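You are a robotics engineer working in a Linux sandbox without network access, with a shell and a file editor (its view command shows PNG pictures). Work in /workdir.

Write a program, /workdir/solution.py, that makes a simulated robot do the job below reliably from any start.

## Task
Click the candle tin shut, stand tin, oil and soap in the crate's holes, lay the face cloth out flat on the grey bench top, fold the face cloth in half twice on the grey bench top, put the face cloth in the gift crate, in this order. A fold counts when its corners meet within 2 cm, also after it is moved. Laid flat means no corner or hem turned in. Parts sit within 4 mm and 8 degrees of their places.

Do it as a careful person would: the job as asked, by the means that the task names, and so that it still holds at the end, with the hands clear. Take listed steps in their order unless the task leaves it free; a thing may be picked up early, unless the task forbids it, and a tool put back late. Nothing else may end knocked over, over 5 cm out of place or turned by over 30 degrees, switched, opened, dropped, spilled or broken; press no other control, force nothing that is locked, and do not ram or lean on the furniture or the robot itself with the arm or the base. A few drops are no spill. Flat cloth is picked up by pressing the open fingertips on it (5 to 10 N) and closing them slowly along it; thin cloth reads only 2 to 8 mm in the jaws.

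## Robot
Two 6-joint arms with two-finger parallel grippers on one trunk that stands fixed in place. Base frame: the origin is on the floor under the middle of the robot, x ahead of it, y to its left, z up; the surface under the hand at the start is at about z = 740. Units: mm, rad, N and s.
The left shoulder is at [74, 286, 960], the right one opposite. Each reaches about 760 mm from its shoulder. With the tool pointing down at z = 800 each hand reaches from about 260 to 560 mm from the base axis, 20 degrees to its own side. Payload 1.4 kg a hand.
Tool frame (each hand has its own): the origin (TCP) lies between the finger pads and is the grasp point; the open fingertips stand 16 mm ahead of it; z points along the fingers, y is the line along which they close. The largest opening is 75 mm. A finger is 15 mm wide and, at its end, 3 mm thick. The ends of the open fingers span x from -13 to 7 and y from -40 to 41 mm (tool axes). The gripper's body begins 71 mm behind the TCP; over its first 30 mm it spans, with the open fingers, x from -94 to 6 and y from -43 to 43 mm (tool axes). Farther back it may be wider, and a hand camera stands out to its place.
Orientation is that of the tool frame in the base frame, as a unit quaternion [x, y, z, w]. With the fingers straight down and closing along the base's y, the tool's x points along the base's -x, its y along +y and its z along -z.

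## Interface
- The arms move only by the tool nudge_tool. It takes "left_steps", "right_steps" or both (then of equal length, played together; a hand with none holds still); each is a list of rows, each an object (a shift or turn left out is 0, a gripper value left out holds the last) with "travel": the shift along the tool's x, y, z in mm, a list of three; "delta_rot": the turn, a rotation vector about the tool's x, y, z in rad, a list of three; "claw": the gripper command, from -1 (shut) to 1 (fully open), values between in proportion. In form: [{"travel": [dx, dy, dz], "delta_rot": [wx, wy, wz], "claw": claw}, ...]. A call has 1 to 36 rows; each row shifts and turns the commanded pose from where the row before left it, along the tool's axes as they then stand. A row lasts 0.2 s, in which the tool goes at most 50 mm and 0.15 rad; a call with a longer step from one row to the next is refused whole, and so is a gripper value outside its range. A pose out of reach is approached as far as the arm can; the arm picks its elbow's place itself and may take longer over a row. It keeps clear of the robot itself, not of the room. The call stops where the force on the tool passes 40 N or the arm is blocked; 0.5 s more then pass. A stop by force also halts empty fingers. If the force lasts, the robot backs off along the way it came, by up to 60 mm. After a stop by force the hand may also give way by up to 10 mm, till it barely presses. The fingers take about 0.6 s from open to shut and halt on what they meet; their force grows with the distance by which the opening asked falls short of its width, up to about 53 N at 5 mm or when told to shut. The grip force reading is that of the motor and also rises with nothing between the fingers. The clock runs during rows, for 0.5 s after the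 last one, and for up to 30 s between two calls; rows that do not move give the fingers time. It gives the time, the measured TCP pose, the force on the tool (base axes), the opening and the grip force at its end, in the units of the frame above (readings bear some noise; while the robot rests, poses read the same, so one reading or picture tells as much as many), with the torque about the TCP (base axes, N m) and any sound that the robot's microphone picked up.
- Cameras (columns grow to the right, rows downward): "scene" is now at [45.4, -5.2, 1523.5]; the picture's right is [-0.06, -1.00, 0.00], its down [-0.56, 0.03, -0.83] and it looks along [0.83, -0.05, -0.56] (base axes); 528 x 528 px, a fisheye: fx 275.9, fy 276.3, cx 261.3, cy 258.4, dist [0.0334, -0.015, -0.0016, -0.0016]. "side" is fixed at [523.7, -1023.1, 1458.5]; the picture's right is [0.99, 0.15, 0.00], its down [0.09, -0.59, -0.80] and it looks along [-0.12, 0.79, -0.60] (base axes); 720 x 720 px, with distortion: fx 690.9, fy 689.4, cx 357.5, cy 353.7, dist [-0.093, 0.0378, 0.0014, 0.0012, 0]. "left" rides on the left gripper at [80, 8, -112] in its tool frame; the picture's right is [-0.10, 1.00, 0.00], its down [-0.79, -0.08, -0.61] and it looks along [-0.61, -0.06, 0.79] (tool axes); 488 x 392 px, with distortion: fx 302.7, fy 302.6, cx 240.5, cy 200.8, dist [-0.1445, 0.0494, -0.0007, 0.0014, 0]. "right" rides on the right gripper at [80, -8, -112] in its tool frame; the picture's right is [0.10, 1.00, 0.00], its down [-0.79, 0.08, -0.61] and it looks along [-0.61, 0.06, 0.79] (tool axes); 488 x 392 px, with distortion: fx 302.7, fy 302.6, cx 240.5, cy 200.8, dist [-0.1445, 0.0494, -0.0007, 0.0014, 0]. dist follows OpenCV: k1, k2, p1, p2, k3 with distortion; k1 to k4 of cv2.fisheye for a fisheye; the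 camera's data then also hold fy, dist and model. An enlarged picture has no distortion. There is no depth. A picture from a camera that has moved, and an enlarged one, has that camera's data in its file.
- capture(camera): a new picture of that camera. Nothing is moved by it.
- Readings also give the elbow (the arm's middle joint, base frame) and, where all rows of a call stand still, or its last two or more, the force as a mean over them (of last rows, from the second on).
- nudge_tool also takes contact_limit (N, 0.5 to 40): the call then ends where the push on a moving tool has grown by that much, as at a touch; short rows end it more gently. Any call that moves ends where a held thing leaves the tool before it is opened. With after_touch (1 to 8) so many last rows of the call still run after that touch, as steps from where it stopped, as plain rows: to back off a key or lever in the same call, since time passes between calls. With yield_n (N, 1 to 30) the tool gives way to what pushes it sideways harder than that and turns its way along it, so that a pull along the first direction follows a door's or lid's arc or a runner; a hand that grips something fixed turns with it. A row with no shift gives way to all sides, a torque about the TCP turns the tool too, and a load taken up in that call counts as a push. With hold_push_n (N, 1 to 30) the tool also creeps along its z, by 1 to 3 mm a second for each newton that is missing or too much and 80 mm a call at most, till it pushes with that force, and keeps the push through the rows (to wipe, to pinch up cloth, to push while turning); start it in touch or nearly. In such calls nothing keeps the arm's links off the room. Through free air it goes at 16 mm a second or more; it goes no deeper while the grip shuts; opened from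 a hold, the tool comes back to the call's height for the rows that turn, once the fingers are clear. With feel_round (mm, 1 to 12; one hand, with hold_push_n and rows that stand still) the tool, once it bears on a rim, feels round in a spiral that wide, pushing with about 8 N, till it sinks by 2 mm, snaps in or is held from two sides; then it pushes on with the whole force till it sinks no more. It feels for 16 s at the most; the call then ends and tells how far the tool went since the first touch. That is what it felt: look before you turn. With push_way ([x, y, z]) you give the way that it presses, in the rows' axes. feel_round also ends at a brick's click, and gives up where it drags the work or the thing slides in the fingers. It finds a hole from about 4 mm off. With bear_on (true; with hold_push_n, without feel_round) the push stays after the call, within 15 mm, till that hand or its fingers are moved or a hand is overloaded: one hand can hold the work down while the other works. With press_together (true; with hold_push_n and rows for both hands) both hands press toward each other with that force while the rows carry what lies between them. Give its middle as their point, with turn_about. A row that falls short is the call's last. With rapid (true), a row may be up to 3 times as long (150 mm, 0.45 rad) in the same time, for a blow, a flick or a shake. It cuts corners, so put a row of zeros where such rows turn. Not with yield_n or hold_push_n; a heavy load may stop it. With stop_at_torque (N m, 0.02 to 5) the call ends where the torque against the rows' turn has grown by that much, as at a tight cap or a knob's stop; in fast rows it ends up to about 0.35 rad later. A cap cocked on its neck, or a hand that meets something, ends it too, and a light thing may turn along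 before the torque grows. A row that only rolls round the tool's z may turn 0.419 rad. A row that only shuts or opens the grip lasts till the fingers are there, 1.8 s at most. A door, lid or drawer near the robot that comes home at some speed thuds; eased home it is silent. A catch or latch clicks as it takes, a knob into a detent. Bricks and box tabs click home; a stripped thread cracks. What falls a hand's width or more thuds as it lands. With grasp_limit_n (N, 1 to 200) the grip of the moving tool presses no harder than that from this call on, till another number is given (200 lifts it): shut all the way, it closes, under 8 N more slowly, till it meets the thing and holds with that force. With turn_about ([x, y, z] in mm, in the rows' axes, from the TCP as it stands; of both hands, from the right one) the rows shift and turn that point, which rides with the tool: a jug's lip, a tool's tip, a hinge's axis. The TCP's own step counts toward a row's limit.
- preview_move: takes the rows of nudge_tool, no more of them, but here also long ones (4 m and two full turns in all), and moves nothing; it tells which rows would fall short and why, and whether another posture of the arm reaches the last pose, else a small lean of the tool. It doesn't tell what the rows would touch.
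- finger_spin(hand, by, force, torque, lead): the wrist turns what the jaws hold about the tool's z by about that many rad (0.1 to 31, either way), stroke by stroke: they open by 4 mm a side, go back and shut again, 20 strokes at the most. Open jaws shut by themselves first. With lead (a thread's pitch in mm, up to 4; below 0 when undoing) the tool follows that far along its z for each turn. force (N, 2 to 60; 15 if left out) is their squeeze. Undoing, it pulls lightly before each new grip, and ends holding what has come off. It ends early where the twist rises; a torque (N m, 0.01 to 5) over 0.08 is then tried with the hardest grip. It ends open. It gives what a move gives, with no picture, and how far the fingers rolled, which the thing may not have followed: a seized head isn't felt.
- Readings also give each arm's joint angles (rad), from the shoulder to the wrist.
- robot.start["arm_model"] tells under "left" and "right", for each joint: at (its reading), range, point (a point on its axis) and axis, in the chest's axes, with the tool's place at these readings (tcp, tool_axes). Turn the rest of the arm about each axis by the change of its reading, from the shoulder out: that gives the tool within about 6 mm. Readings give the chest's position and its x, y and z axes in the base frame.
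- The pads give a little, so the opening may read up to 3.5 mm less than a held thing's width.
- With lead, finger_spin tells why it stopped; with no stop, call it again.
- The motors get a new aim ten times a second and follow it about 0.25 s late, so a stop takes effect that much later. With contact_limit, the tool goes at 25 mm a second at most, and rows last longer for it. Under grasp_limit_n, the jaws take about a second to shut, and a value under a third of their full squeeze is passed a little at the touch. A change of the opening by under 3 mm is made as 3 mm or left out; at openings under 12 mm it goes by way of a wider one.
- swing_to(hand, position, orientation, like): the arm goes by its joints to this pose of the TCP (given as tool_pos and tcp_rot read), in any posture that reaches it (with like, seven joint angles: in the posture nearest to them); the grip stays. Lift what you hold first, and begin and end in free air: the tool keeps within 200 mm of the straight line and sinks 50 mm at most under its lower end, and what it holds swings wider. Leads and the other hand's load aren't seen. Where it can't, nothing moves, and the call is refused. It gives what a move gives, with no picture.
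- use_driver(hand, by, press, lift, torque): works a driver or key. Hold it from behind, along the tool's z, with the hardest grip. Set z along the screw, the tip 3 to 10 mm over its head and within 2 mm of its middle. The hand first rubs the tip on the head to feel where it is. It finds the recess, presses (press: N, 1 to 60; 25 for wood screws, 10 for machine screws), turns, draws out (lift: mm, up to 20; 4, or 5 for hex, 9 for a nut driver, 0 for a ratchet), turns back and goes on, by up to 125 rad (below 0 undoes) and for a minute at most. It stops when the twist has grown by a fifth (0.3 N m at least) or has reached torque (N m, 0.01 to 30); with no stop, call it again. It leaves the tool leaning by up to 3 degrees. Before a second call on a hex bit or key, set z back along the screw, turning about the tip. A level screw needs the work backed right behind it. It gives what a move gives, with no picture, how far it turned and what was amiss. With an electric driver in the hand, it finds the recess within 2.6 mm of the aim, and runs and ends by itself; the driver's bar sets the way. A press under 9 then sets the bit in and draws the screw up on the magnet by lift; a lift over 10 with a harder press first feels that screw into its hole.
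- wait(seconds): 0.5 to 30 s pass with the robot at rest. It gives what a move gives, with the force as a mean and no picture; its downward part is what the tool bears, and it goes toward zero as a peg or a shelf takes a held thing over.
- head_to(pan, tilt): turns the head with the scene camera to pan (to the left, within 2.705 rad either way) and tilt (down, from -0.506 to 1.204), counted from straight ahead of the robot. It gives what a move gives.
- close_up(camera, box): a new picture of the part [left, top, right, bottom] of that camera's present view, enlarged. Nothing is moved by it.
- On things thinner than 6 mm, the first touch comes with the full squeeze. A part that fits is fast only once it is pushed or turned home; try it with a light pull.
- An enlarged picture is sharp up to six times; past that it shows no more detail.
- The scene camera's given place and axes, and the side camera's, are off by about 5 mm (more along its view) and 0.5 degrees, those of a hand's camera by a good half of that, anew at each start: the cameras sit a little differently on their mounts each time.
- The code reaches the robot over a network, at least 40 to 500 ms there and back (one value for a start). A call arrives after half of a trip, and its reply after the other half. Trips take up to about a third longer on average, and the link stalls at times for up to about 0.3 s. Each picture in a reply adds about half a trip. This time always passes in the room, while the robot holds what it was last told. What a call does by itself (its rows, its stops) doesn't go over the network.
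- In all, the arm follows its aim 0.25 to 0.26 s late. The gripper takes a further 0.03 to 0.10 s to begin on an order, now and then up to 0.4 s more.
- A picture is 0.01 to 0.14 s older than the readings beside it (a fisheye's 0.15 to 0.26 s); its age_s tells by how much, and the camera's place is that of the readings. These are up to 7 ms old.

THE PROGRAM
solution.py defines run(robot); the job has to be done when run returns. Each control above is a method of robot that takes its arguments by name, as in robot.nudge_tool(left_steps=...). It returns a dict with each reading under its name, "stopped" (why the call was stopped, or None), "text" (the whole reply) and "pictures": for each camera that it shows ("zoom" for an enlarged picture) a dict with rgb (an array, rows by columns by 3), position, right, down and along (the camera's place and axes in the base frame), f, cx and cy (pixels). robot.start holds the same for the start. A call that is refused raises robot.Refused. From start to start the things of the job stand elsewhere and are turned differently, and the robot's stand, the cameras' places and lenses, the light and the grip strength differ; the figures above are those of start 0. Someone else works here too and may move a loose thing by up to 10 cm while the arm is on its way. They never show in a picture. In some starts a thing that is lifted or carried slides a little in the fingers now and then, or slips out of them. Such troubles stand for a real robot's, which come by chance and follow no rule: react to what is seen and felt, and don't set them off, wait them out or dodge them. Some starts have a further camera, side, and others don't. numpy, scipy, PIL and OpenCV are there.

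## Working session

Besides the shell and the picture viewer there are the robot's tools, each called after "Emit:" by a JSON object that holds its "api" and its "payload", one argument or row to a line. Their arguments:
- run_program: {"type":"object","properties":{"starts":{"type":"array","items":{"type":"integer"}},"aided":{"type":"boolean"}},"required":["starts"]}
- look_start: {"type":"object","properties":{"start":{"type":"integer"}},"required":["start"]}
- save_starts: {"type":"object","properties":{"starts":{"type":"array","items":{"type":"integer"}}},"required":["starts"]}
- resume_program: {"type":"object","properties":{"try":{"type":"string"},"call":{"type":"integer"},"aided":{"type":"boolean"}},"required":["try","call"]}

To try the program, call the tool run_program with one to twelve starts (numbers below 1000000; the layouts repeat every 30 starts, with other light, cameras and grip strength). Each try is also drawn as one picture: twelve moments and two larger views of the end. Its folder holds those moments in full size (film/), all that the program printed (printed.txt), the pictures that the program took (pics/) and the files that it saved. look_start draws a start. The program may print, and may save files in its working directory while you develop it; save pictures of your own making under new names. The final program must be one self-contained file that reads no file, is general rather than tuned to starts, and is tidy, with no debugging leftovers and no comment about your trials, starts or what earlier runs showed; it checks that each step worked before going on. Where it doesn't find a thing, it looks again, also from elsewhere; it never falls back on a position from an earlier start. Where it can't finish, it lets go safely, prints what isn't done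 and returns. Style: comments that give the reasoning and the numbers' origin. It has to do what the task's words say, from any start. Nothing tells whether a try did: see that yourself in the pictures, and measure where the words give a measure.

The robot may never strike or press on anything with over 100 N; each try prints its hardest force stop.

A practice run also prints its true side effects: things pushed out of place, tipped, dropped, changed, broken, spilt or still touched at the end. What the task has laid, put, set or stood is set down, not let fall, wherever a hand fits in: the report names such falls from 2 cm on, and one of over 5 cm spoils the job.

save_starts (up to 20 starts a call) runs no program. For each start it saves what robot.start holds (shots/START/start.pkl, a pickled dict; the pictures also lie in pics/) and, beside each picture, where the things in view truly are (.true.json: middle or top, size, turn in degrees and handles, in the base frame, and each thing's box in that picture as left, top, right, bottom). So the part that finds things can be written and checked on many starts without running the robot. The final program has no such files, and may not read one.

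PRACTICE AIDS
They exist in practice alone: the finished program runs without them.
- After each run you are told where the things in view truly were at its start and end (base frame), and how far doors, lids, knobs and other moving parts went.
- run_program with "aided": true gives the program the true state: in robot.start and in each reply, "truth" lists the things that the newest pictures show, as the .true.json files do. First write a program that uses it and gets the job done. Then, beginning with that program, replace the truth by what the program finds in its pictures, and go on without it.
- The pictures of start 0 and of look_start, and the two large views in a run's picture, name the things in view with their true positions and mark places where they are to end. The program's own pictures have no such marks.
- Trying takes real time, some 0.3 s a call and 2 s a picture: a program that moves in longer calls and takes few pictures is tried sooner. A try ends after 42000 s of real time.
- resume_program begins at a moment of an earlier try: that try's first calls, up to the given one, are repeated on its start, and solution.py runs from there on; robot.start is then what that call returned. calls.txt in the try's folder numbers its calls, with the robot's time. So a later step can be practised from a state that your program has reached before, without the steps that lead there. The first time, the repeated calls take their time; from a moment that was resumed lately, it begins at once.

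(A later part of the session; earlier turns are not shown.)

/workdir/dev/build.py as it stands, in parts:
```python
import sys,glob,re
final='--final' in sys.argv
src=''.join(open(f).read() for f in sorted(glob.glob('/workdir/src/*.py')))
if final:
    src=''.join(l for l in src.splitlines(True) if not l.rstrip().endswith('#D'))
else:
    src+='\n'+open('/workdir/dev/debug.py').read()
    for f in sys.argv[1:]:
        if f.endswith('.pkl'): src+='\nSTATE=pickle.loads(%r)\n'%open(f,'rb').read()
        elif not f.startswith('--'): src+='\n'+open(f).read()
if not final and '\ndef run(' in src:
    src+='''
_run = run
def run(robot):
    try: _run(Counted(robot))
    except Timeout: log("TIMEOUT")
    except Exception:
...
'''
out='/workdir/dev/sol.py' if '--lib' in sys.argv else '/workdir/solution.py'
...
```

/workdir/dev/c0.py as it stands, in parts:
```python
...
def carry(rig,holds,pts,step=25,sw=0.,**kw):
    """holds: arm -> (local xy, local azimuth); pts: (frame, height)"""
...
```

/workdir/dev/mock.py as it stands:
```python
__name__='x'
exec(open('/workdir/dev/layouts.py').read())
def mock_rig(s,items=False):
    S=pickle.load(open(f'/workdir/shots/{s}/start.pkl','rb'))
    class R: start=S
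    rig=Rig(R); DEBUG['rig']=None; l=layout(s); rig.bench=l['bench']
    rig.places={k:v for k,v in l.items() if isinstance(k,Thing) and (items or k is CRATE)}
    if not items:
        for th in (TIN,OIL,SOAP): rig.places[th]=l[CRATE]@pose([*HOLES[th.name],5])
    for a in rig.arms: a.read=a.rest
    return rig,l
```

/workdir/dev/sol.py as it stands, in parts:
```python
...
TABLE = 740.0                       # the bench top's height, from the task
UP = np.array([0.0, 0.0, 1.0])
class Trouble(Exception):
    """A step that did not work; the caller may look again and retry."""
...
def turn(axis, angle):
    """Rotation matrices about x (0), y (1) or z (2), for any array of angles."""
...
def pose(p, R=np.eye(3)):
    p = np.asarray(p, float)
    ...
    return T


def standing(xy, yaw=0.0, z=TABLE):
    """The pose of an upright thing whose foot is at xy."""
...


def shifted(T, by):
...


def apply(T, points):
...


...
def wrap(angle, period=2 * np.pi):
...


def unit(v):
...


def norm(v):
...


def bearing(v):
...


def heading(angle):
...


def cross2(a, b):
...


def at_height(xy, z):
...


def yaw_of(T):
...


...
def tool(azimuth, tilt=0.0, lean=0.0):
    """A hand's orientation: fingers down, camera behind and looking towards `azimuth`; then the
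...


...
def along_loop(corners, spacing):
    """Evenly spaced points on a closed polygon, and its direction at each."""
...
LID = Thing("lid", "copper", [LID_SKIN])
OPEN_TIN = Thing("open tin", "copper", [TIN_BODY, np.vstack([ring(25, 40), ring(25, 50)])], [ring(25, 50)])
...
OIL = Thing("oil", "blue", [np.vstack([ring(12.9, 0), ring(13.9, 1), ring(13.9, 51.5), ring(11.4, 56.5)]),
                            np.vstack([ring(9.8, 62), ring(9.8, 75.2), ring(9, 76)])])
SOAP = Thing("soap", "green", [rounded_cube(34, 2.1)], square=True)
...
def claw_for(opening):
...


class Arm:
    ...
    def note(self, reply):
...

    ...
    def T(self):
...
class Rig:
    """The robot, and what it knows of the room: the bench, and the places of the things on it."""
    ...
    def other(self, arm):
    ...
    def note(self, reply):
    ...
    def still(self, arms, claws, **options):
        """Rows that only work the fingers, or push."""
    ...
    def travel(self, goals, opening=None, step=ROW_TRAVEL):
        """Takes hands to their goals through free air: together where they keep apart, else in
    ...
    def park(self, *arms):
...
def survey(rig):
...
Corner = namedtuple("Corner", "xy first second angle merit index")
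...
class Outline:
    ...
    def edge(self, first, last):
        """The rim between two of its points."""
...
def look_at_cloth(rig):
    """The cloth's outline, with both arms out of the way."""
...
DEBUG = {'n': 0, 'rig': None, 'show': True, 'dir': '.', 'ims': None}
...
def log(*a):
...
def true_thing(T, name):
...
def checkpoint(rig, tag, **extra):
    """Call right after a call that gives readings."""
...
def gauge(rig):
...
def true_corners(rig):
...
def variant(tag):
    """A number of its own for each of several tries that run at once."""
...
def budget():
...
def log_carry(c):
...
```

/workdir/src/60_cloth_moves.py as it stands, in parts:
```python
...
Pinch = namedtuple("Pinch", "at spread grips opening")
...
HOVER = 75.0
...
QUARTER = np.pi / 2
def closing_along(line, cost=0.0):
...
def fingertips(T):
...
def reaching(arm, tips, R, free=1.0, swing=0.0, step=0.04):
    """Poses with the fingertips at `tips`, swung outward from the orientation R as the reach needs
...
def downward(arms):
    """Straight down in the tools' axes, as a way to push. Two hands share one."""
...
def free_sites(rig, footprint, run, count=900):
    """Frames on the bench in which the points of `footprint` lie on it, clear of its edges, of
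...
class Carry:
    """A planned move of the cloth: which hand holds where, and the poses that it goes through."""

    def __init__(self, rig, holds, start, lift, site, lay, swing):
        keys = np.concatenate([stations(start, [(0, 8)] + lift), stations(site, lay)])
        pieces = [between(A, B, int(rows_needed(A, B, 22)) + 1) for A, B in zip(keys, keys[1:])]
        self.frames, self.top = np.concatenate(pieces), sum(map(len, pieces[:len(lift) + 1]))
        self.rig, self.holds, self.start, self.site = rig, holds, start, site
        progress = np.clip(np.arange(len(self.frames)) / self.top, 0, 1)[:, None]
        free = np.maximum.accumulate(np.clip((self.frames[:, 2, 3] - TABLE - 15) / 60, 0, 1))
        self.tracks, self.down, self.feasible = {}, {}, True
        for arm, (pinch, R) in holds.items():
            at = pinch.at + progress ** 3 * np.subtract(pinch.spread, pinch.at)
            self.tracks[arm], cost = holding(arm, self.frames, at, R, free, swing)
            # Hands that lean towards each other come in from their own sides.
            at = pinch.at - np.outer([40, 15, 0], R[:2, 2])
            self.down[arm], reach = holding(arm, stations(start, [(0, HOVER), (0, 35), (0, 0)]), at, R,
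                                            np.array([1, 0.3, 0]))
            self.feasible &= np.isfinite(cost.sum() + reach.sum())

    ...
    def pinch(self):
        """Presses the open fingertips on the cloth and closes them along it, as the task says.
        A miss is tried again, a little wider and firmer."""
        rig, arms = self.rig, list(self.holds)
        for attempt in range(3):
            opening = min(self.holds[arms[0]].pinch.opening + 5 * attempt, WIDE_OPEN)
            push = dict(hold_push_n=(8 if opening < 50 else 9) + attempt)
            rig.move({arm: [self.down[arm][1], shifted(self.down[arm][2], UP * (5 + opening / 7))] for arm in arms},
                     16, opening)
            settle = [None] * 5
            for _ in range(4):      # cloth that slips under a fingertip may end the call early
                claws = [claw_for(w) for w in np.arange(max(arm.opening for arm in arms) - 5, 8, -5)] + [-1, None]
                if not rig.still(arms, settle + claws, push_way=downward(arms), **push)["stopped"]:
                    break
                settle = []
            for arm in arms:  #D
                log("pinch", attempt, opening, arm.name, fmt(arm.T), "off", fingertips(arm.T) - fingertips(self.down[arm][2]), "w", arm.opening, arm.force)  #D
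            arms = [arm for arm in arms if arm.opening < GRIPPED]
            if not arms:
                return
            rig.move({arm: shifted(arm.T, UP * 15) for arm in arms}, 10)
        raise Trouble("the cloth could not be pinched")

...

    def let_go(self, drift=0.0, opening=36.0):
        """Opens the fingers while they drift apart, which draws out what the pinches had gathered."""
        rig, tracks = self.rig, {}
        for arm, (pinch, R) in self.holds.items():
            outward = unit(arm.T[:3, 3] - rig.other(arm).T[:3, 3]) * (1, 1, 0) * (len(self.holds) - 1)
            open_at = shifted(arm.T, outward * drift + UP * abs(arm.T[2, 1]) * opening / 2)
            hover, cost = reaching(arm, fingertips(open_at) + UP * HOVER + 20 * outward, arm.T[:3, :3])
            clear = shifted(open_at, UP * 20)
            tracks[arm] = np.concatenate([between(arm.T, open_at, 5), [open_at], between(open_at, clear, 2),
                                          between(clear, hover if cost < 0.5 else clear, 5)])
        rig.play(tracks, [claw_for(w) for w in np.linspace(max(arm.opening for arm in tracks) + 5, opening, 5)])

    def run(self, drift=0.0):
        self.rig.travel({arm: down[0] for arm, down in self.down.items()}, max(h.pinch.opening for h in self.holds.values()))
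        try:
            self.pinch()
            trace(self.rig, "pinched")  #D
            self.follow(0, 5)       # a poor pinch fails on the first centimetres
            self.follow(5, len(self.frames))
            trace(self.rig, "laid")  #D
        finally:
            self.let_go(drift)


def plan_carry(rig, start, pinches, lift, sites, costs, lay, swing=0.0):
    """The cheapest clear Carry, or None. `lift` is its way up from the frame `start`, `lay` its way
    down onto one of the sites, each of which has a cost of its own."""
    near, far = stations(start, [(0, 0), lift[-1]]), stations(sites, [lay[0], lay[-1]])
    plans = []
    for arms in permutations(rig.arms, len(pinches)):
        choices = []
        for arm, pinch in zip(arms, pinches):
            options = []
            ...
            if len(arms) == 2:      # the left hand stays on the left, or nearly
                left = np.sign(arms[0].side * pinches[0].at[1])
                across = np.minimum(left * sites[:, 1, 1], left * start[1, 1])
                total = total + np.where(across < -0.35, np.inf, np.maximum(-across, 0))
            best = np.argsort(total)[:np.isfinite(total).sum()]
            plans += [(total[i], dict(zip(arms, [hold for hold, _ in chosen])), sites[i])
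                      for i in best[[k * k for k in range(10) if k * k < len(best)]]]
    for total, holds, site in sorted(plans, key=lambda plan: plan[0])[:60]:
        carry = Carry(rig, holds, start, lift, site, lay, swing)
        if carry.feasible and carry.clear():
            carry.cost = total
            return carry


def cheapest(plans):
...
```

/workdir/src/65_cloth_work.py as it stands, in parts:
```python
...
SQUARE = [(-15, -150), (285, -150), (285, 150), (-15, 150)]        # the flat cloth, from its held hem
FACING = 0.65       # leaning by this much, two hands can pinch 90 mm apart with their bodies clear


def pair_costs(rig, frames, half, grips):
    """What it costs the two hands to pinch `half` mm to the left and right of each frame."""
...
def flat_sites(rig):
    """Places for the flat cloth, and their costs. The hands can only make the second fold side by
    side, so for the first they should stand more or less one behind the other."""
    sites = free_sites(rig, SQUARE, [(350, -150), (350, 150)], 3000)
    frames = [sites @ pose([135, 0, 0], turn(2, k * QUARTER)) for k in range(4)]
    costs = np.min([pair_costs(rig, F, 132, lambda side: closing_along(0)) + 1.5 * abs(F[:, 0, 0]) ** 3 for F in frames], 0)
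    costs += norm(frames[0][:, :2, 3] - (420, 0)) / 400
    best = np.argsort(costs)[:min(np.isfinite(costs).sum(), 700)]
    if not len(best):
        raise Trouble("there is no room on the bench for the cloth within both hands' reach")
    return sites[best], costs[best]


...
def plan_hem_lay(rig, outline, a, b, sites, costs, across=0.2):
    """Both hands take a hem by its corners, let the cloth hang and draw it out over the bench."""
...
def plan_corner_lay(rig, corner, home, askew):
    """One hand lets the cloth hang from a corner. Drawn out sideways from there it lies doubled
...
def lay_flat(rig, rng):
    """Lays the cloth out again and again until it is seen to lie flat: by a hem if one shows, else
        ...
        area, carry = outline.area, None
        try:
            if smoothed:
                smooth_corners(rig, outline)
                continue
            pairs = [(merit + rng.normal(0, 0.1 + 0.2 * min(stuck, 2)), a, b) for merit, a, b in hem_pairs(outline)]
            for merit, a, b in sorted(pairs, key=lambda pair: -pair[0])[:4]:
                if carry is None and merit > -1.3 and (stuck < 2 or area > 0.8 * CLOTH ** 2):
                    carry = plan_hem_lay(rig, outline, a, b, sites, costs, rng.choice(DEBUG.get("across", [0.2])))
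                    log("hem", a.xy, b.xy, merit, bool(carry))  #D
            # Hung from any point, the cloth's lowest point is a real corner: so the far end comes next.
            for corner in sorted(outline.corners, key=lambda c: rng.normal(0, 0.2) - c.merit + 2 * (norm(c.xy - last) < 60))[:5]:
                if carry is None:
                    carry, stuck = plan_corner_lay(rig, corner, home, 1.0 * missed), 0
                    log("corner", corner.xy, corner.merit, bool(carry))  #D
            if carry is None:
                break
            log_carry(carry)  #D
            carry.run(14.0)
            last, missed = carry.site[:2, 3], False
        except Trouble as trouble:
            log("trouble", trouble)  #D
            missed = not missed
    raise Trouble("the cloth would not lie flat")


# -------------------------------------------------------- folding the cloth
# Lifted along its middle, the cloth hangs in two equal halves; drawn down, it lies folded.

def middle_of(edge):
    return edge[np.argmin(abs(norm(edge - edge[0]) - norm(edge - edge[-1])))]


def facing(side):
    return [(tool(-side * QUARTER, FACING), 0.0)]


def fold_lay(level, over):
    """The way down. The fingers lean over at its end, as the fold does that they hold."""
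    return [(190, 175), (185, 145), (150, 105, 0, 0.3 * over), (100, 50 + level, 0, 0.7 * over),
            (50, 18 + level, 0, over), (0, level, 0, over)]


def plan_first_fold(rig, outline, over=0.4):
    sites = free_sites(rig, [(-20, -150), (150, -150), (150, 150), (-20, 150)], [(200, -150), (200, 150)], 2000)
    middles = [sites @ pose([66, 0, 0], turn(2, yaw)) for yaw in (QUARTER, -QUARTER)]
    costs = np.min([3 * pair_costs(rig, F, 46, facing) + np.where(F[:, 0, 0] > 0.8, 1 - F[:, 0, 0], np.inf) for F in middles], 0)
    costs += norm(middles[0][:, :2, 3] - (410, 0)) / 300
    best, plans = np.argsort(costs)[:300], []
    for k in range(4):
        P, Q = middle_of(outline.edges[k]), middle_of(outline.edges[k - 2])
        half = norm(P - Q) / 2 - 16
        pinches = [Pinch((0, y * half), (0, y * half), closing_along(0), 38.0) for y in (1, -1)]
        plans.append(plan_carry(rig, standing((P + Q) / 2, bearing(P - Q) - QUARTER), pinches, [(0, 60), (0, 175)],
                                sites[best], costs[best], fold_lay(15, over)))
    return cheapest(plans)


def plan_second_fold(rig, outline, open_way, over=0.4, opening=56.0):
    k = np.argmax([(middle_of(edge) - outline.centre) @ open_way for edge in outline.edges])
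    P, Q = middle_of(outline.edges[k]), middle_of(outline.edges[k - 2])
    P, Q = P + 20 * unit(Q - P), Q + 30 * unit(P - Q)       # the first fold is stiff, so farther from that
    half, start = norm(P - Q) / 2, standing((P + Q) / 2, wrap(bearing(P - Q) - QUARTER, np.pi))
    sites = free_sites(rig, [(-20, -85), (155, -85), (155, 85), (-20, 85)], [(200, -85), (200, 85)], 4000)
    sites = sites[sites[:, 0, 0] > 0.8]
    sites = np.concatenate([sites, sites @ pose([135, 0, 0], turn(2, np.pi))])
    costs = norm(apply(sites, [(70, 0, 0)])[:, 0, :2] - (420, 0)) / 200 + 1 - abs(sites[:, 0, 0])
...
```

```bash
cd /workdir && python3 - <<'E'
import re
p='src/60_cloth_moves.py'; s=open(p).read()
s=s.replace('''    def __init__(self, rig, holds, start, lift, site, lay, swing):
''','''    def __init__(self, rig, holds, start, lift, site, lay, swing=0.0, creep=0.0):
''')
s=s.replace('''        self.rig, self.holds, self.start, self.site = rig, holds, start, site
''','''        self.rig, self.holds, self.start, self.site, self.creep = rig, holds, start, site, creep
''')
s=s.replace('''            at = pinch.at - np.outer([40, 15, 0], R[:2, 2])
''','''            at = np.subtract(pinch.at, (creep * pinch.opening / 2, 0)) - np.outer([40, 15, 0], R[:2, 2])
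''')
s=s.replace('''            settle = [None] * 5
            for _ in range(4):      # cloth that slips under a fingertip may end the call early
                claws = [claw_for(w) for w in np.arange(max(arm.opening for arm in arms) - 5, 8, -5)] + [-1, None]
                if not rig.still(arms, settle + claws, push_way=downward(arms), **push)["stopped"]:
                    break
                settle = []
''','''            settle = 5
            for _ in range(4):      # cloth that slips under a fingertip may end the call early
                width = max(arm.opening for arm in arms)
                widths = np.r_[np.arange(width - 5, 8, -5), 0]
                closed = np.r_[np.zeros(settle), width - widths, width]
                tracks = {arm: shifted(arm.T, np.outer(self.creep * closed / 2, self.start[:3, 0])) for arm in arms}
                if not rig.play(tracks, [None] * settle + [claw_for(w) for w in widths], push_way=downward(arms), **push):
                    break
                settle = 0
''')
s=s.replace('''    def let_go(self, drift=0.0, opening=36.0):
        """Opens the fingers while they drift apart, which draws out what the pinches had gathered."""
        rig, tracks = self.rig, {}
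        for arm, (pinch, R) in self.holds.items():
            outward = unit(arm.T[:3, 3] - rig.other(arm).T[:3, 3]) * (1, 1, 0) * (len(self.holds) - 1)
            open_at = shifted(arm.T, outward * drift + UP * abs(arm.T[2, 1]) * opening / 2)
            hover, cost = reaching(arm, fingertips(open_at) + UP * HOVER + 20 * outward, arm.T[:3, :3])
            clear = shifted(open_at, UP * 20)
''','''    def let_go(self, drift=(0, 0), wipe=0.0, opening=36.0):
        """Opens the fingers while they drift on and apart, which draws out what the pinches had gathered."""
        rig, tracks = self.rig, {}
        for arm, (pinch, R) in self.holds.items():
            outward = unit(arm.T[:3, 3] - rig.other(arm).T[:3, 3]) * (1, 1, 0) * (len(self.holds) - 1)
            open_at = shifted(arm.T, drift[0] * self.site[:3, 0] + drift[1] * outward + UP * abs(arm.T[2, 1]) * opening / 2)
            clear = shifted(open_at, UP * (8 if wipe else 20) + wipe * self.site[:3, 0])
            hover, cost = reaching(arm, at_height(fingertips(clear), TABLE + HOVER + 20) + 20 * outward, arm.T[:3, :3])
''')
s=s.replace('''    def run(self, drift=0.0):''','''    def run(self, drift=(0, 0), wipe=0.0):''')
s=s.replace("self.let_go(drift)","self.let_go(drift, wipe)")
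s=s.replace("def plan_carry(rig, start, pinches, lift, sites, costs, lay, swing=0.0):","def plan_carry(rig, start, pinches, lift, sites, costs, lay, swing=0.0, creep=0.0):")
s=s.replace("carry = Carry(rig, holds, start, lift, site, lay, swing)","carry = Carry(rig, holds, start, lift, site, lay, swing, creep)")
open(p,'w').write(s)

p='src/65_cloth_work.py'; s=open(p).read()
s=s.replace("carry.run(14.0)","carry.run((0, 14))").replace('''sites, costs, rng.choice(DEBUG.get("across", [0.2])))''','sites, costs)')
s=s.replace('''    """Places for the flat cloth, and their costs. The hands can only make the second fold side by
    side, so for the first they should stand more or less one behind the other."""
    sites = free_sites(rig, SQUARE, [(350, -150), (350, 150)], 3000)
    frames = [sites @ pose([135, 0, 0], turn(2, k * QUARTER)) for k in range(4)]
    costs = np.min([pair_costs(rig, F, 132, lambda side: closing_along(0)) + 1.5 * abs(F[:, 0, 0]) ** 3 for F in frames], 0)
    costs += norm(frames[0][:, :2, 3] - (420, 0)) / 400
''','''    """Places for the flat cloth, and their costs: those of folding it there, away from the robot."""
    sites = free_sites(rig, SQUARE, [(350, -150), (350, 150)], 3000)
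    frames = np.array([sites @ pose([135, 0, 0], turn(2, k * QUARTER)) for k in range(4)])
    frames = frames[np.argmax(frames[..., 0, 0], 0), np.arange(len(sites))]
    costs = sum(pair_costs(rig, frames @ pose([x, 0, 0]), 132, lambda side: closing_along(0)) for x in (-125, 115))
    costs += 2 * (1 - frames[:, 0, 0]) + norm(frames[:, :2, 3] - (400, 0)) / 300
''')
i=s.index("# -------------------------------------------------------- folding the cloth")
open('dev/old_folds.py','w').write(s[i:])
s=s[:i]+'''# -------------------------------------------------------- folding the cloth

def middle_of(edge):
    return edge[np.argmin(abs(norm(edge - edge[0]) - norm(edge - edge[-1])))]


def tilted_along(line):
    """Grips whose jaws close along a line, at several tilts; the carry keeps the one it begins with."""
    return [(tool(line + way, tilt), 0.4 * abs(tilt)) for way in (QUARTER, -QUARTER) for tilt in (0, 0.25, 0.5, 0.7)]


def plan_flip(rig, edge, goal, pinches, short, level, lean=0.0, creep=0.0, peak=0.4):
    """Lifts an edge over to a goal. Both are frames whose x points along the carry."""
    opening = pinches[0].opening
    start, site = edge @ pose([(1 + creep) * opening / 2 + 5, 0, 0]), goal @ pose([-short, 0, 0])
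    span = norm(site[:2, 3] - start[:2, 3])
    lift = [(0.1 * span, 30), (0.28 * span, 0.72 * peak * span), (0.5 * span, peak * span)]
    lay = [(-0.28 * span, 0.72 * peak * span + level / 2, 0, -lean / 2), (-0.1 * span, level + 25, 0, -lean), (0, level, 0, -lean)]
    return plan_carry(rig, start, pinches, lift, site[None], np.zeros(1), lay, 0.0, creep)


def edge_frame(left, right):
    return standing((left + right) / 2, bearing(left - right) - QUARTER)


def plan_first_fold(rig, corners, aside=0.0, skew=0.0, opening=38.0, short=38.0, level=14.0, **options):
    """`corners` run anticlockwise from the left end of the hem that is taken."""
    a, b, c, d = corners
    half = norm(a - b) / 2 - 16
    pinches = [Pinch((0, y * half), (0, y * half), closing_along(0), opening) for y in (1, -1)]
    goal = edge_frame(d, c) @ pose([0, aside, 0], turn(2, skew))
    return plan_flip(rig, edge_frame(a, b), goal, pinches, short, level, **options)


def plan_second_fold(rig, ends, inside=45.0, opening=54.0, short=54.0, level=28.0, **options):
    """`ends` holds the open corner and the folded one of the end that is taken, then of the other."""
    way, frames = bearing(ends[2] + ends[3] - ends[0] - ends[1]), []
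    for corner, folded in (ends[:2], ends[2:]):
        along = unit(folded - corner)
        frames.append(standing(corner + inside * along, way + wrap(bearing(along) + QUARTER - way, np.pi)))
    return plan_flip(rig, *frames, [Pinch((0, 0), (0, 0), tilted_along(0), opening)], short, level, **options)
'''
s=s.replace("FACING = 0.65       # leaning by this much, two hands can pinch 90 mm apart with their bodies clear\n","")
open(p,'w').write(s)
E
cat > dev/common.py <<'E'
def place_items(rig):
    G=gauge(rig)
    for n,th in (('candle tin',OPEN_TIN),('bottle',OIL),('cube',SOAP),('lid',LID)):
        t=true_thing(rig.start['truth'],n)
        if t: rig.places[th]=G@standing(t['centre'],np.radians(t['yaw']))
def cp(rig,tag,**kw): rig.park(); rig.note(rig.robot.wait(seconds=.5)); gauge(rig); checkpoint(rig,tag,tc=DEBUG['tc'],**kw)
def ints(a): return np.round(a).astype(int).tolist()
def stack(rig,order,axes):
    C=true_corners(rig)[order]; P=(C[:,:2]-C[0,:2])@np.array(axes).T
    return ints(np.c_[P,C[:,2]-740]),'SPREAD %.0f'%norm(P[:,None]-P).max()
E
cat > dev/c8.py <<'E'
def trace(rig,tag):
    if 'frame' in DEBUG: F,order=DEBUG['frame']; log('  T',tag,[a.opening for a in rig.arms],ints(apply(inv(F),true_corners(rig)[order])),[ints(apply(inv(F),fingertips(a.T))) for a in rig.arms if a.opening<20])
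def plan_shift(rig,o,axes,over,inside=8,opening=60.,drag=1.):
    end,side=axes; mids=[middle_of(e) for e in o.edges]; mid=lambda w:mids[np.argmax([(m-o.centre)@w for m in mids])]
    L=125; p=mid(-end); way=unit(mid(end)-p); p=p+inside*way; grips=closing_along(0)
    sites=free_sites(rig,[(-40,-100),(170,-100),(170,100),(-40,100)],[(180,-85),(180,85)],3000)
    costs=norm(apply(sites,[(70,0,0)])[:,0,:2]-(410,0))/100; b=np.argsort(costs)[:200]
    lay=[(L,L+60),(L-3,L+20),(.76*L,.88*L,0,.3*over),(.48*L,.56*L,0,.7*over),(.2*L,40,0,over),(0,22,0,over)]
    return plan_carry(rig,standing(p,bearing(way)),[Pinch((0,0),(0,0),grips,opening)],[(5,50),(40,130),(60,L+70)],sites[b],costs[b],lay)
def strip_ends(o,way,side):
    k=np.argmax([(middle_of(e)-o.centre)@way for e in o.edges]); r,l,nl,nr=np.roll(o.rim[o.quad],-k,0)
    return np.array([l,nl,r,nr] if side>0 else [r,nr,l,nl])
def folds(rig,o,rng,n):
    Q=o.rim[o.quad]; k=np.argmin([middle_of(e)[0] for e in o.edges]); Q=np.roll(Q,-k,0); a,b,c,d=Q
    ml,mr=(a+d)/2,(b+c)/2; pl={s:plan_second_fold(rig,np.array([d,ml,c,mr] if s>0 else [c,mr,d,ml])) for s in (1,-1)}
    side=min(pl,key=lambda s:pl[s].cost if pl[s] else 99)
    P=dict(creep=rng.choice([0.,1.]),level=rng.choice([12.,20.]),peak=rng.choice([.33,.42]),aside=side*rng.choice([0.,11.]),short=38.); wipe=rng.choice([0,1])
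    cy=plan_first_fold(rig,Q,**P); log_carry(cy)
    C=true_corners(rig); idx=[int(np.argmin(norm(C[:,:2]-q))) for q in Q]; ia,ib,ic,id_=idx
    log('outline err',ints(Q-C[idx,:2])); F=edge_frame(d,c); DEBUG['frame']=(F,idx); trace(rig,'before')
    cy.run((18*wipe,0),30*wipe); way=cy.site[:2,0]; o=look_at_cloth(rig); trace(rig,'after')
    C=apply(inv(F),true_corners(rig)); log('RES1',{k:float(v) for k,v in P.items()},'wipe',wipe,'side',side,'L',ints(C[ia]-C[id_]),'R',ints(C[ib]-C[ic]),'sides',ints(o.sides))
    order=[ic,ib,ia,id_] if side>0 else [id_,ia,ib,ic]; cp(rig,'half%d'%n,way=way,order=order,side=side); budget()
    ends=strip_ends(o,way,side)
    P=dict(creep=rng.choice([0.,1.]),inside=rng.choice([30.,60.]),lean=rng.choice([0,.5]),level=28.,short=48.); wipe=rng.choice([0,1])
    cy=plan_second_fold(rig,ends,**P)
    if not cy: P['lean']=0; cy=plan_second_fold(rig,ends,**P)
    log_carry(cy); axes=[cy.site[:2,0],cy.site[:2,1]*np.sign(cy.site[:2,1]@way)]
    F=pose(at_height(ends[2],740),np.array([np.r_[axes[0],0],np.r_[axes[1],0],UP]).T); DEBUG['frame']=(F,order); trace(rig,'before')
    cy.run((18*wipe,0),30*wipe); o=look_at_cloth(rig); trace(rig,'after'); del DEBUG['frame']
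    log('RES2',{k:float(v) for k,v in P.items()},'wipe',wipe,*stack(rig,order,axes),'sides',ints(o.sides)); cp(rig,'quarter%d'%n,axes=axes,order=order)
    for rep in range(2):
        budget(); C=true_corners(rig)[order][:,:2]
        if norm(C[:,None]-C).max()>45: break
        P=dict(over=rng.choice([.3,.6]),inside=rng.choice([2,12]),opening=rng.choice([56.,68.])); cy=plan_shift(rig,o,axes,**P)
        if not cy: log('no shift plan'); continue
        log_carry(cy); cy.run(); axes=[(cy.site@inv(cy.start))[:2,:2]@a for a in axes]; o=look_at_cloth(rig); log('RES3',{k:float(v) for k,v in P.items()},*stack(rig,order,axes),'sides',ints(o.sides))
def run(robot):
    DEBUG['wall']=2700
    rig=Rig(robot); survey(rig); place_items(rig); cp(rig,'cal'); rng=np.random.default_rng(variant('c8'))
    for n in range(4):
        o=lay_flat(rig,rng); cp(rig,'flat%d'%n); DEBUG['wall']=3000
        try: folds(rig,o,rng,n)
        except Exception: log(traceback.format_exc())
        DEBUG.pop('frame',None); DEBUG['wall']=2700
E
cat > dev/t3.py <<'E'
exec(open('/workdir/dev/mock.py').read()); exec(open('/workdir/dev/common.py').read()); exec(open('/workdir/dev/c8.py').read())
class Fake(Outline):
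    def __init__(s,P):
        P=np.asarray(P)[:,:2]; P=P if cross2(P[1]-P[0],P[2]-P[1])>0 else P[::-1]; s.rim=along_loop(P,2.)[0]; s.centre=P.mean(0); s.area=abs(cross2(P,np.roll(P,-1,0)).sum())/2
import sys
items=len(sys.argv)>2
for s in eval(sys.argv[1]):
    rig,l=mock_rig(s,items); t=[time.time()]; out=[]
    def step(c,name):
        t.append(time.time()); out.append('%s %s(%.1fs)'%(name,'%.1f@%d,%d/%d %s'%(c.cost,*c.site[:2,3],np.degrees(yaw_of(c.site)),''.join(a.name[0] for a in c.holds)) if c else None,t[-1]-t[-2]))
        if not c: raise Trouble('')
        rig.travel({a:d[0] for a,d in c.down.items()},40.)
        for a in c.holds: a.read=c.down[a][2]
        c.pinch()
        for a in c.holds: a.read=c.tracks[a][-1]
        c.let_go((18,0),30)
        rig.park(); t.append(time.time()); return c
    def play(tracks,claws=None,**k):
        for a,tr in tracks.items():
            a.read=tr[-1]; assert claws is None or len(claws)<=len(tr)
    rig.play=play
    try:
        sites,costs=flat_sites(rig); home=apply(sites[0],(135,0,0))[:2]
        C=np.array(l['cloth']['own_corners']); d=bearing(np.array(l['cloth']['centre'])-C[2])
        c=step(plan_corner_lay(rig,Corner(C[2,:2],heading(d-.78),heading(d+.78),1.57,1,0),home,0),'corner')
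        side=1 if abs(wrap(yaw_of(c.frames[-1])-yaw_of(c.site)+.78))<.1 else -1
        P=apply(c.site,at_height([(-20,0),(255,125*side),(385,-135*side)],0))[:,:2]; P=P[::-1] if side==1 else P
        K=[Corner(P[i],unit(P[(i+1)%3]-P[i]),unit(P[i-1]-P[i]),[.8,1.57,.8][i],1,0) for i in range(3)]
        c=step(cheapest(plan_hem_lay(rig,Fake(P),K[i],K[i+1],sites,costs) for i in ((0,1) if side==1 else (1,0))),'hem')
        o=Fake(apply(c.site,at_height(SQUARE,0))); Q=o.rim[o.quad]; k=np.argmin([middle_of(e)[0] for e in o.edges]); Q=np.roll(Q,-k,0); a,b,c_,d=Q
        c=step(plan_first_fold(rig,Q,creep=1.),'f1'); way=c.site[:2,0]
        o=Fake([d,(a+d)/2,(b+c_)/2,c_])
        c=step(cheapest(plan_second_fold(rig,strip_ends(o,way,sd),creep=1.,lean=.5) for sd in (1,-1)),'f2')
    except Trouble as e: out.append('TROUBLE %s'%e)
    print(s,*out,flush=True)
E
python3 dev/build.py --lib && (python3 dev/t3.py "range(0,15)" > /tmp/a.txt 2>&1 & python3 dev/t3.py "range(15,30)" > /tmp/b.txt 2>&1; wait; cat /tmp/a.txt /tmp/b.txt)
```

```text
/workdir/dev/sol.py 1695 lines
0 TROUBLE there is no room on the bench for the cloth within both hands' reach
1 TROUBLE there is no room on the bench for the cloth within both hands' reach
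   0.0 pinch 0 36.00 left [405.6 154.  766.1] [-89.3   0.    0. ] off [-0.   0.  10.1] w 75.00 [-0.4 -0.5  0.1]
   0.0 pinch 0 33.00 right [393.   16.7 765.7] [65.7 -0.   0. ] off [0.  0.  9.7] w 75.00 [-0.9 -0.3  0. ]
   0.0 pinch 0 33.00 left [496.5 245.7 765.7] [65.7 -0.   0. ] off [-0.   0.   9.7] w 75.00 [-0.4 -0.5  0.1]
   0.0 pinch 0 38.00 left [320.3 323.1 766.4] [91.9  0.  -0. ] off [37.5  1.2 10.4] w 75.00 [-0.4 -0.5  0.1]
   0.0 pinch 0 38.00 right [329.1  56.2 766.4] [91.9 -0.   0. ] off [37.5  1.2 10.4] w 75.00 [-0.9 -0.3  0. ]
   0.0 pinch 0 54.00 left [518.  116.3 769.3] [ 1.5  6.9 -0. ] off [-1.  37.5 12.7] w 75.00 [-0.4 -0.5  0.1]
2 corner 0.4@391,4/87 l(1.1s) hem 1.8@547,196/-178 rl(0.1s) f1 0.6@524,196/1 lr(0.0s) f2 0.1@513,290/91 l(0.0s)
   0.0 pinch 0 36.00 right [ 486.3 -118.6  766.1] [-78.6  -0.    0. ] off [-0.  -0.  10.1] w 75.00 [-0.2 -0.5 -0.9]
   0.0 pinch 0 33.00 right [ 368.9 -165.2  765.7] [57.9 -0.   0. ] off [0.  0.  9.7] w 75.00 [-0.2 -0.5 -0.9]
   0.0 pinch 0 33.00 left [502.5  47.5 765.7] [57.9 -0.   0. ] off [0.  0.  9.7] w 75.00 [-0.9  0.4  0.3]
   0.0 pinch 0 38.00 left [315.9 172.9 766.4] [90.2 -0.  -0. ] off [37.5  0.1 10.4] w 75.00 [-0.9  0.4  0.3]
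   0.0 pinch 0 38.00 right [316.8 -94.1 766.4] [90.2 -0.   0. ] off [37.5  0.1 10.4] w 75.00 [-0.2 -0.5 -0.9]
   0.0 pinch 0 54.00 left [501.1 -39.9 769.6] [ 0.2 28.6  0. ] off [-0.1 37.5 12.7] w 75.00 [-0.9  0.4  0.3]
3 corner 0.5@365,-176/80 r(1.0s) hem 0.4@539,39/-179 rl(0.3s) f1 0.0@515,40/0 lr(0.0s) f2 0.2@507,135/90 l(0.0s)
   0.0 pinch 0 36.00 right [ 387.2 -205.1  766.1] [95.6  0.  -0. ] off [ 0.   0.  10.1] w 75.00 [ 0.4  0.3 -0.2]
   0.0 pinch 0 33.00 right [532.8  17.9 766.8] [38.4 20.6 -0. ] off [0.  0.  9.7] w 75.00 [ 0.4  0.3 -0.2]
   0.0 pinch 0 33.00 left [388.2 209.4 765.7] [-51.6   0.    0. ] off [0.  0.  9.7] w 75.00 [-0.7  0.5  0.3]
   0.0 pinch 0 38.00 left [365.7 154.8 766.4] [90.8  0.   0. ] off [37.5  0.5 10.4] w 75.00 [-0.7  0.5  0.3]
   0.0 pinch 0 38.00 right [ 369.6 -112.2  766.4] [90.8 -0.   0. ] off [37.5  0.5 10.4] w 75.00 [ 0.4  0.3 -0.2]
   0.0 pinch 0 54.00 left [550.2 -56.1 768.6] [ 0.8 42.4 -0. ] off [-0.5 37.5 12.7] w 75.00 [-0.7  0.5  0.3]
4 corner 0.5@353,-167/67 r(1.0s) hem 1.6@590,24/-179 rl(0.2s) f1 0.2@567,24/0 lr(0.0s) f2 0.3@557,119/90 l(0.0s)
   0.0 pinch 0 36.00 left [ 229.1 -123.6  766.1] [-81.2  -0.   -0. ] off [-0.   0.  10.1] w 75.00 [0.3 0.6 0.2]
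   0.0 pinch 0 33.00 right [517.7 -43.2 765.7] [-73.6   0.   -0. ] off [0.  0.  9.7] w 75.00 [ 0.1 -0.5 -0.1]
   0.0 pinch 0 33.00 left [446.7 197.8 765.7] [-73.6  -0.   -0. ] off [-0.   0.   9.7] w 75.00 [0.3 0.6 0.2]
   0.0 pinch 0 38.00 left [338.3  83.1 766.4] [-91.1  -0.   -0. ] off [37.5 -0.7 10.4] w 75.00 [0.3 0.6 0.2]
   0.0 pinch 0 38.00 right [ 333.2 -184.8  766.4] [-91.1  -0.    0. ] off [37.5 -0.7 10.4] w 75.00 [ 0.1 -0.5 -0.1]
   0.0 pinch 0 54.00 right [521.5  25.7 769.6] [-1.2 28.6 -0. ] off [ -0.8 -37.5  12.7] w 75.00 [ 0.1 -0.5 -0.1]
5 corner 1.0@446,209/-95 l(1.4s) hem 0.5@558,-54/179 rl(0.4s) f1 0.2@535,-54/0 lr(0.0s) f2 0.2@526,-149/-90 r(0.0s)
   0.0 pinch 0 36.00 right [ 438.7 -184.7  766.1] [102.4  -0.    0. ] off [-0.   0.  10.1] w 74.90 [-0.8  0.  -0.4]
   0.0 pinch 0 33.00 right [ 333.  -183.3  765.7] [48.8 -0.   0. ] off [0.  0.  9.7] w 74.90 [-0.8  0.  -0.4]
   0.0 pinch 0 33.00 left [496.7   3.9 766.5] [48.8  9.2 -0. ] off [-0.  -0.   9.7] w 74.90 [-0.4 -0.3 -0.2]
   0.0 pinch 0 38.00 left [319.7 188.1 766.4] [90.7  0.   0. ] off [37.4  0.4 10.4] w 74.90 [-0.4 -0.3 -0.2]
   0.0 pinch 0 38.00 right [322.9 -78.8 766.4] [90.7  0.  -0. ] off [37.4  0.4 10.4] w 74.90 [-0.8  0.  -0.4]
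   0.0 pinch 0 54.00 left [506.8 -23.2 769.6] [ 0.7 28.6  0. ] off [-0.4 37.4 12.7] w 74.90 [-0.4 -0.3 -0.2]
6 corner 0.5@327,-194/71 r(0.9s) hem 0.5@544,56/-179 rl(0.4s) f1 0.2@520,56/0 lr(0.0s) f2 0.2@511,152/90 l(0.0s)
   0.0 pinch 0 36.00 right [427.2 -96.5 766.1] [79.6  0.  -0. ] off [ 0.   0.  10.1] w 75.00 [ 0.2 -0.3 -0.7]
   0.0 pinch 0 33.00 right [ 340.6 -185.7  765.7] [46.4 -0.   0. ] off [ 0.  -0.   9.7] w 75.00 [ 0.2 -0.3 -0.7]
   0.0 pinch 0 33.00 left [511.1  -1.1 766.7] [-43.6  13.8   0. ] off [ 0.  -0.   9.7] w 75.00 [-0.6 -0.6  0.2]
7 corner 0.5@335,-196/68 r(1.2s) hem 0.7@539,-10/-179 rl(0.2s) f1 None(0.0s) TROUBLE 
   0.0 pinch 0 36.00 left [511.4 114.4 766.1] [13.  0. -0.] off [ 0.   0.  10.1] w 75.00 [ 0.1 -0.5 -0.7]
   0.0 pinch 0 33.00 right [329.7  22.  765.7] [56.7 -0.   0. ] off [-0.  -0.   9.7] w 75.00 [ 0.4 -1.5 -0.5]
   0.0 pinch 0 33.00 left [467.7 232.  765.7] [-33.3   0.    0. ] off [0.  0.  9.7] w 75.00 [ 0.1 -0.5 -0.7]
8 corner 1.0@326,10/78 l(1.2s) hem 3.7@560,137/137 rl(0.4s) f1 None(0.0s) TROUBLE 
9 TROUBLE there is no room on the bench for the cloth within both hands' reach
   0.0 pinch 0 36.00 right [ 446.5 -183.4  766.1] [-81.1   0.   -0. ] off [ 0.  -0.  10.1] w 75.10 [-0.6  0.   0.3]
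   0.0 pinch 0 33.00 right [ 360.8 -188.3  765.7] [56.4 -0.   0. ] off [ 0.  -0.   9.7] w 75.10 [-0.6  0.   0.3]
   0.0 pinch 0 33.00 left [500.   20.9 765.7] [56.4 -0.   0. ] off [0.  0.  9.7] w 75.10 [-0.5  0.7 -0.3]
   0.0 pinch 0 38.00 left [334.4 173.  766.4] [86.2  0.   0. ] off [37.5 -2.5 10.4] w 75.10 [-0.5  0.7 -0.3]
   0.0 pinch 0 38.00 right [316.9 -93.4 766.4] [86.2 -0.   0. ] off [37.5 -2.5 10.4] w 75.10 [-0.6  0.   0.3]
   0.0 pinch 0 54.00 left [505.  -51.7 769.6] [-4.1 28.6  0. ] off [ 2.7 37.5 12.7] w 75.10 [-0.5  0.7 -0.3]
10 corner 0.4@357,-199/78 r(1.1s) hem 0.3@548,25/176 rl(0.4s) f1 0.0@524,26/-3 lr(0.0s) f2 0.2@523,121/85 l(0.1s)
   0.0 pinch 0 36.00 right [459.6 -70.4 766.1] [80.8 -0.   0. ] off [ 0.   0.  10.1] w 75.00 [-0.2  0.3  0.1]
   0.0 pinch 0 33.00 right [512.8   8.6 766.7] [42.3 16.  -0. ] off [ 0.  -0.   9.7] w 75.00 [-0.2  0.3  0.1]
   0.0 pinch 0 33.00 left [354.5 188.9 765.7] [-47.7  -0.   -0. ] off [-0.   0.   9.7] w 75.00 [-1.5  0.9 -0.4]
   0.0 pinch 0 38.00 left [372.9  97.7 766.4] [-89.  -0.  -0.] off [37.5  0.6 10.4] w 75.00 [-1.5  0.9 -0.4]
   0.0 pinch 0 38.00 right [ 377.5 -169.3  766.4] [-89.   0.  -0.] off [37.5  0.6 10.4] w 75.00 [-0.2  0.3  0.1]
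   0.0 pinch 0 54.00 right [555.6  46.6 768.8] [ 0.6 40.1 -0. ] off [  0.4 -37.5  12.7] w 75.00 [-0.2  0.3  0.1]
11 corner 0.6@345,-189/71 r(1.2s) hem 1.5@598,-32/-179 rl(0.2s) f1 0.2@574,-32/0 lr(0.0s) f2 0.3@569,-127/-89 r(0.0s)
12 TROUBLE there is no room on the bench for the cloth within both hands' reach
13 TROUBLE there is no room on the bench for the cloth within both hands' reach
   0.0 pinch 0 36.00 right [ 462.3 -115.1  766.1] [95.4 -0.   0. ] off [ 0.  -0.  10.1] w 75.00 [-0.4 -0.4  0.7]
   0.0 pinch 0 33.00 right [ 348.4 -167.6  765.7] [51.4 -0.   0. ] off [-0.  -0.   9.7] w 75.00 [-0.4 -0.4  0.7]
   0.0 pinch 0 33.00 left [505.3  28.6 765.7] [51.4  0.  -0. ] off [ 0.  -0.   9.7] w 75.00 [0.  0.2 0.3]
   0.0 pinch 0 38.00 left [330.8 175.9 766.4] [87.  0.  0.] off [37.4 -2.  10.4] w 75.00 [0.  0.2 0.3]
   0.0 pinch 0 38.00 right [316.7 -90.8 766.4] [87. -0.  0.] off [37.4 -2.  10.4] w 75.00 [-0.4 -0.4  0.7]
   0.0 pinch 0 54.00 left [503.8 -47.1 769.6] [-3.  28.6  0. ] off [ 2.  37.4 12.7] w 75.00 [0.  0.2 0.3]
14 corner 0.5@343,-178/73 r(1.1s) hem 0.3@546,31/177 rl(0.2s) f1 0.0@523,32/-3 lr(0.0s) f2 0.2@520,127/86 l(0.0s)
   0.0 pinch 0 36.00 right [ 388.6 -263.3  766.1] [72.8 -0.   0. ] off [ 0.   0.  10.1] w 74.90 [-0.6  0.7 -0.8]
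   0.0 pinch 0 33.00 right [ 331.2 -181.1  765.7] [-43.7  -0.   -0. ] off [0.  0.  9.7] w 74.90 [-0.6  0.7 -0.8]
   0.0 pinch 0 33.00 left [504.4   0.1 765.9] [-133.7   -2.3    0. ] off [ 0.  -0.   9.7] w 74.90 [-0.2  0.  -0.1]
15 corner 0.5@325,-191/68 r(1.0s) hem 0.5@540,24/-179 rl(0.3s) f1 None(0.0s) TROUBLE 
   0.0 pinch 0 36.00 right [375.1  56.4 766.1] [65.3  0.  -0. ] off [-0.   0.  10.1] w 75.00 [-0.5  0.   0.1]
   0.0 pinch 0 33.00 right [ 312.6 -177.4  765.7] [47.4  0.  -0. ] off [0.  0.  9.7] w 75.00 [-0.5  0.   0.1]
   0.0 pinch 0 33.00 left [482.5   7.6 765.7] [47.4 -0.   0. ] off [0.  0.  9.7] w 75.00 [-0.6  0.4  0.3]
   0.0 pinch 0 38.00 left [334.5 159.  766.4] [87.3  0.   0. ] off [37.5 -1.8 10.4] w 75.00 [-0.6  0.4  0.3]
   0.0 pinch 0 38.00 right [ 321.8 -107.7  766.4] [87.3 -0.   0. ] off [37.5 -1.8 10.4] w 75.00 [-0.5  0.   0.1]
   0.0 pinch 0 54.00 left [507.5 -63.  769.4] [-2.7 33.2 -0. ] off [ 1.8 37.5 12.7] w 75.00 [-0.6  0.4  0.3]
16 corner 0.5@307,-188/69 r(1.2s) hem 0.3@550,14/177 rl(0.5s) f1 0.0@527,16/-2 lr(0.0s) f2 0.2@523,111/87 l(0.1s)
   0.0 pinch 0 36.00 right [ 436.3 -163.5  766.1] [71.3 -0.   0. ] off [-0.   0.  10.1] w 75.00 [-0.3  0.4 -0.5]
   0.0 pinch 0 33.00 right [ 377.2 -153.   765.7] [44.4 -0.   0. ] off [0.  0.  9.7] w 75.00 [-0.3  0.4 -0.5]
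   0.0 pinch 0 33.00 left [552.7  26.8 766.8] [-45.6  20.6   0. ] off [0.  0.  9.7] w 75.00 [-0.2  0.6 -0.2]
   0.0 pinch 0 38.00 left [365.9 122.9 766.4] [-89.8  -0.   -0. ] off [37.5  0.1 10.4] w 75.00 [-0.2  0.6 -0.2]
   0.0 pinch 0 38.00 right [ 366.8 -144.7  766.7] [-89.8  -2.3   0. ] off [37.5  0.1 10.4] w 75.00 [-0.3  0.4 -0.5]
   0.0 pinch 0 54.00 right [546.3  70.  768.3] [ 0.2 44.7  0. ] off [  0.1 -37.5  12.7] w 75.00 [-0.3  0.4 -0.5]
17 corner 0.7@371,-163/66 r(0.9s) hem 1.4@589,-10/-179 rl(0.1s) f1 0.2@565,-9/0 lr(0.0s) f2 0.3@558,-105/-89 r(0.0s)
18 TROUBLE there is no room on the bench for the cloth within both hands' reach
19 TROUBLE there is no room on the bench for the cloth within both hands' reach
   0.0 pinch 0 36.00 right [ 436.6 -101.4  766.1] [61.9 -0.   0. ] off [-0.   0.  10.1] w 75.00 [-0.1 -0.7  0.9]
   0.0 pinch 0 33.00 right [ 362.2 -166.7  765.7] [47.3  0.  -0. ] off [0.  0.  9.7] w 75.00 [-0.1 -0.7  0.9]
   0.0 pinch 0 33.00 left [529.2  21.1 766.7] [-42.7  16.    0. ] off [0.  0.  9.7] w 75.00 [-0.6  0.5 -0.3]
   0.0 pinch 0 38.00 left [379.5 204.4 766.4] [87.7 -0.  -0. ] off [37.5 -1.5 10.4] w 75.00 [-0.6  0.5 -0.3]
   0.0 pinch 0 38.00 right [368.6 -62.4 766.4] [87.7  0.  -0. ] off [37.5 -1.5 10.4] w 75.00 [-0.1 -0.7  0.9]
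   0.0 pinch 0 54.00 left [554.5 -16.1 769.4] [-2.7 33.2 -0. ] off [ 1.8 37.5 12.7] w 75.00 [-0.6  0.5 -0.3]
20 corner 0.6@356,-177/69 r(0.8s) hem 1.6@596,62/177 rl(0.1s) f1 0.4@573,62/-2 lr(0.0s) f2 0.2@569,157/87 l(0.0s)
21 TROUBLE there is no room on the bench for the cloth within both hands' reach
   0.0 pinch 0 36.00 right [ 381.9 -171.1  766.1] [84.3  0.  -0. ] off [ 0.   0.  10.1] w 75.00 [ 0.6 -0.2 -0.3]
   0.0 pinch 0 33.00 right [ 331.2 -181.1  765.7] [-43.7  -0.   -0. ] off [0.  0.  9.7] w 75.00 [ 0.6 -0.2 -0.3]
   0.0 pinch 0 33.00 left [504.4   0.1 765.9] [-133.7   -2.3    0. ] off [ 0.  -0.   9.7] w 75.00 [ 0.6 -0.2  0.1]
22 corner 0.5@325,-191/68 r(1.1s) hem 0.5@540,24/-179 rl(0.4s) f1 None(0.0s) TROUBLE 
   0.0 pinch 0 36.00 right [ 516.5 -135.4  766.1] [81.  0. -0.] off [ 0.   0.  10.1] w 75.00 [0.7 0.4 0. ]
   0.0 pinch 0 33.00 right [ 377.2 -153.   765.7] [44.4 -0.   0. ] off [0.  0.  9.7] w 75.00 [0.7 0.4 0. ]
   0.0 pinch 0 33.00 left [552.7  26.8 766.8] [-45.6  20.6   0. ] off [0.  0.  9.7] w 75.00 [-0.1 -0.4 -0.8]
   0.0 pinch 0 38.00 left [365.9 122.9 766.4] [-89.8  -0.   -0. ] off [37.5  0.1 10.4] w 75.00 [-0.1 -0.4 -0.8]
   0.0 pinch 0 38.00 right [ 366.8 -144.7  766.7] [-89.8  -2.3   0. ] off [37.5  0.1 10.4] w 75.00 [0.7 0.4 0. ]
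   0.0 pinch 0 54.00 right [546.3  70.  768.3] [ 0.2 44.7  0. ] off [  0.1 -37.5  12.7] w 75.00 [0.7 0.4 0. ]
23 corner 0.7@371,-163/66 r(1.1s) hem 1.4@589,-10/-179 rl(0.1s) f1 0.2@565,-9/0 lr(0.0s) f2 0.3@558,-105/-89 r(0.1s)
   0.0 pinch 0 36.00 left [453.1 -25.5 766.7] [-67.3   6.9   0. ] off [ 0.   0.  10.1] w 75.00 [ 0.6  0.7 -1. ]
   0.0 pinch 0 33.00 right [400.8  -7.5 765.7] [69. -0.  0.] off [-0.  -0.   9.7] w 75.00 [ 0.4 -0.4 -0.3]
   0.0 pinch 0 33.00 left [490.8 227.  765.7] [-21.  -0.  -0.] off [0.  0.  9.7] w 75.00 [ 0.6  0.7 -1. ]
24 corner 0.5@399,-19/91 l(0.9s) hem 2.8@552,103/140 rl(0.3s) f1 None(0.0s) TROUBLE 
25 TROUBLE there is no room on the bench for the cloth within both hands' reach
26 TROUBLE there is no room on the bench for the cloth within both hands' reach
   0.0 pinch 0 36.00 left [513.   15.5 767.1] [-56.8  13.8   0. ] off [ 0.   0.  10.1] w 74.90 [-1.1  0.2 -0.9]
   0.0 pinch 0 33.00 right [403.6 -51.2 765.7] [-31.4   0.    0. ] off [0.  0.  9.7] w 74.90 [-0.2 -0.8 -0.1]
   0.0 pinch 0 33.00 left [528.7 153.4 765.7] [-121.4   -0.     0. ] off [ 0.  -0.   9.7] w 74.90 [-1.1  0.2 -0.9]
27 corner 0.6@323,318/-60 l(0.8s) hem 1.5@546,137/176 rl(0.3s) f1 None(0.0s) TROUBLE 
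   0.0 pinch 0 36.00 right [282.1 -70.1 766.1] [63.1 -0.   0. ] off [ 0.   0.  10.1] w 74.90 [-0.4 -0.2  0.9]
   0.0 pinch 0 33.00 right [ 326.1 -158.8  765.7] [-44.8   0.    0. ] off [ 0.  -0.   9.7] w 74.90 [-0.4 -0.2  0.9]
   0.0 pinch 0 33.00 left [502.9  19.6 765.7] [-134.8   -0.     0. ] off [-0.   0.   9.7] w 74.90 [-0.1  0.4 -0.2]
28 corner 0.5@320,-169/67 r(1.1s) hem 0.8@564,38/-176 rl(0.3s) f1 None(0.0s) TROUBLE 
   0.0 pinch 0 36.00 right [ 366.7 -227.3  766.1] [54.8  0.  -0. ] off [ 0.  -0.  10.1] w 74.90 [0.2 0.  0.7]
   0.0 pinch 0 33.00 right [ 331.2 -181.1  765.7] [-43.7  -0.   -0. ] off [0.  0.  9.7] w 74.90 [0.2 0.  0.7]
   0.0 pinch 0 33.00 left [504.4   0.1 765.9] [-133.7   -2.3    0. ] off [ 0.  -0.   9.7] w 74.90 [-0.9  0.6  1. ]
29 corner 0.5@325,-191/68 r(1.3s) hem 0.5@540,24/-179 rl(0.3s) f1 None(0.0s) TROUBLE 
```

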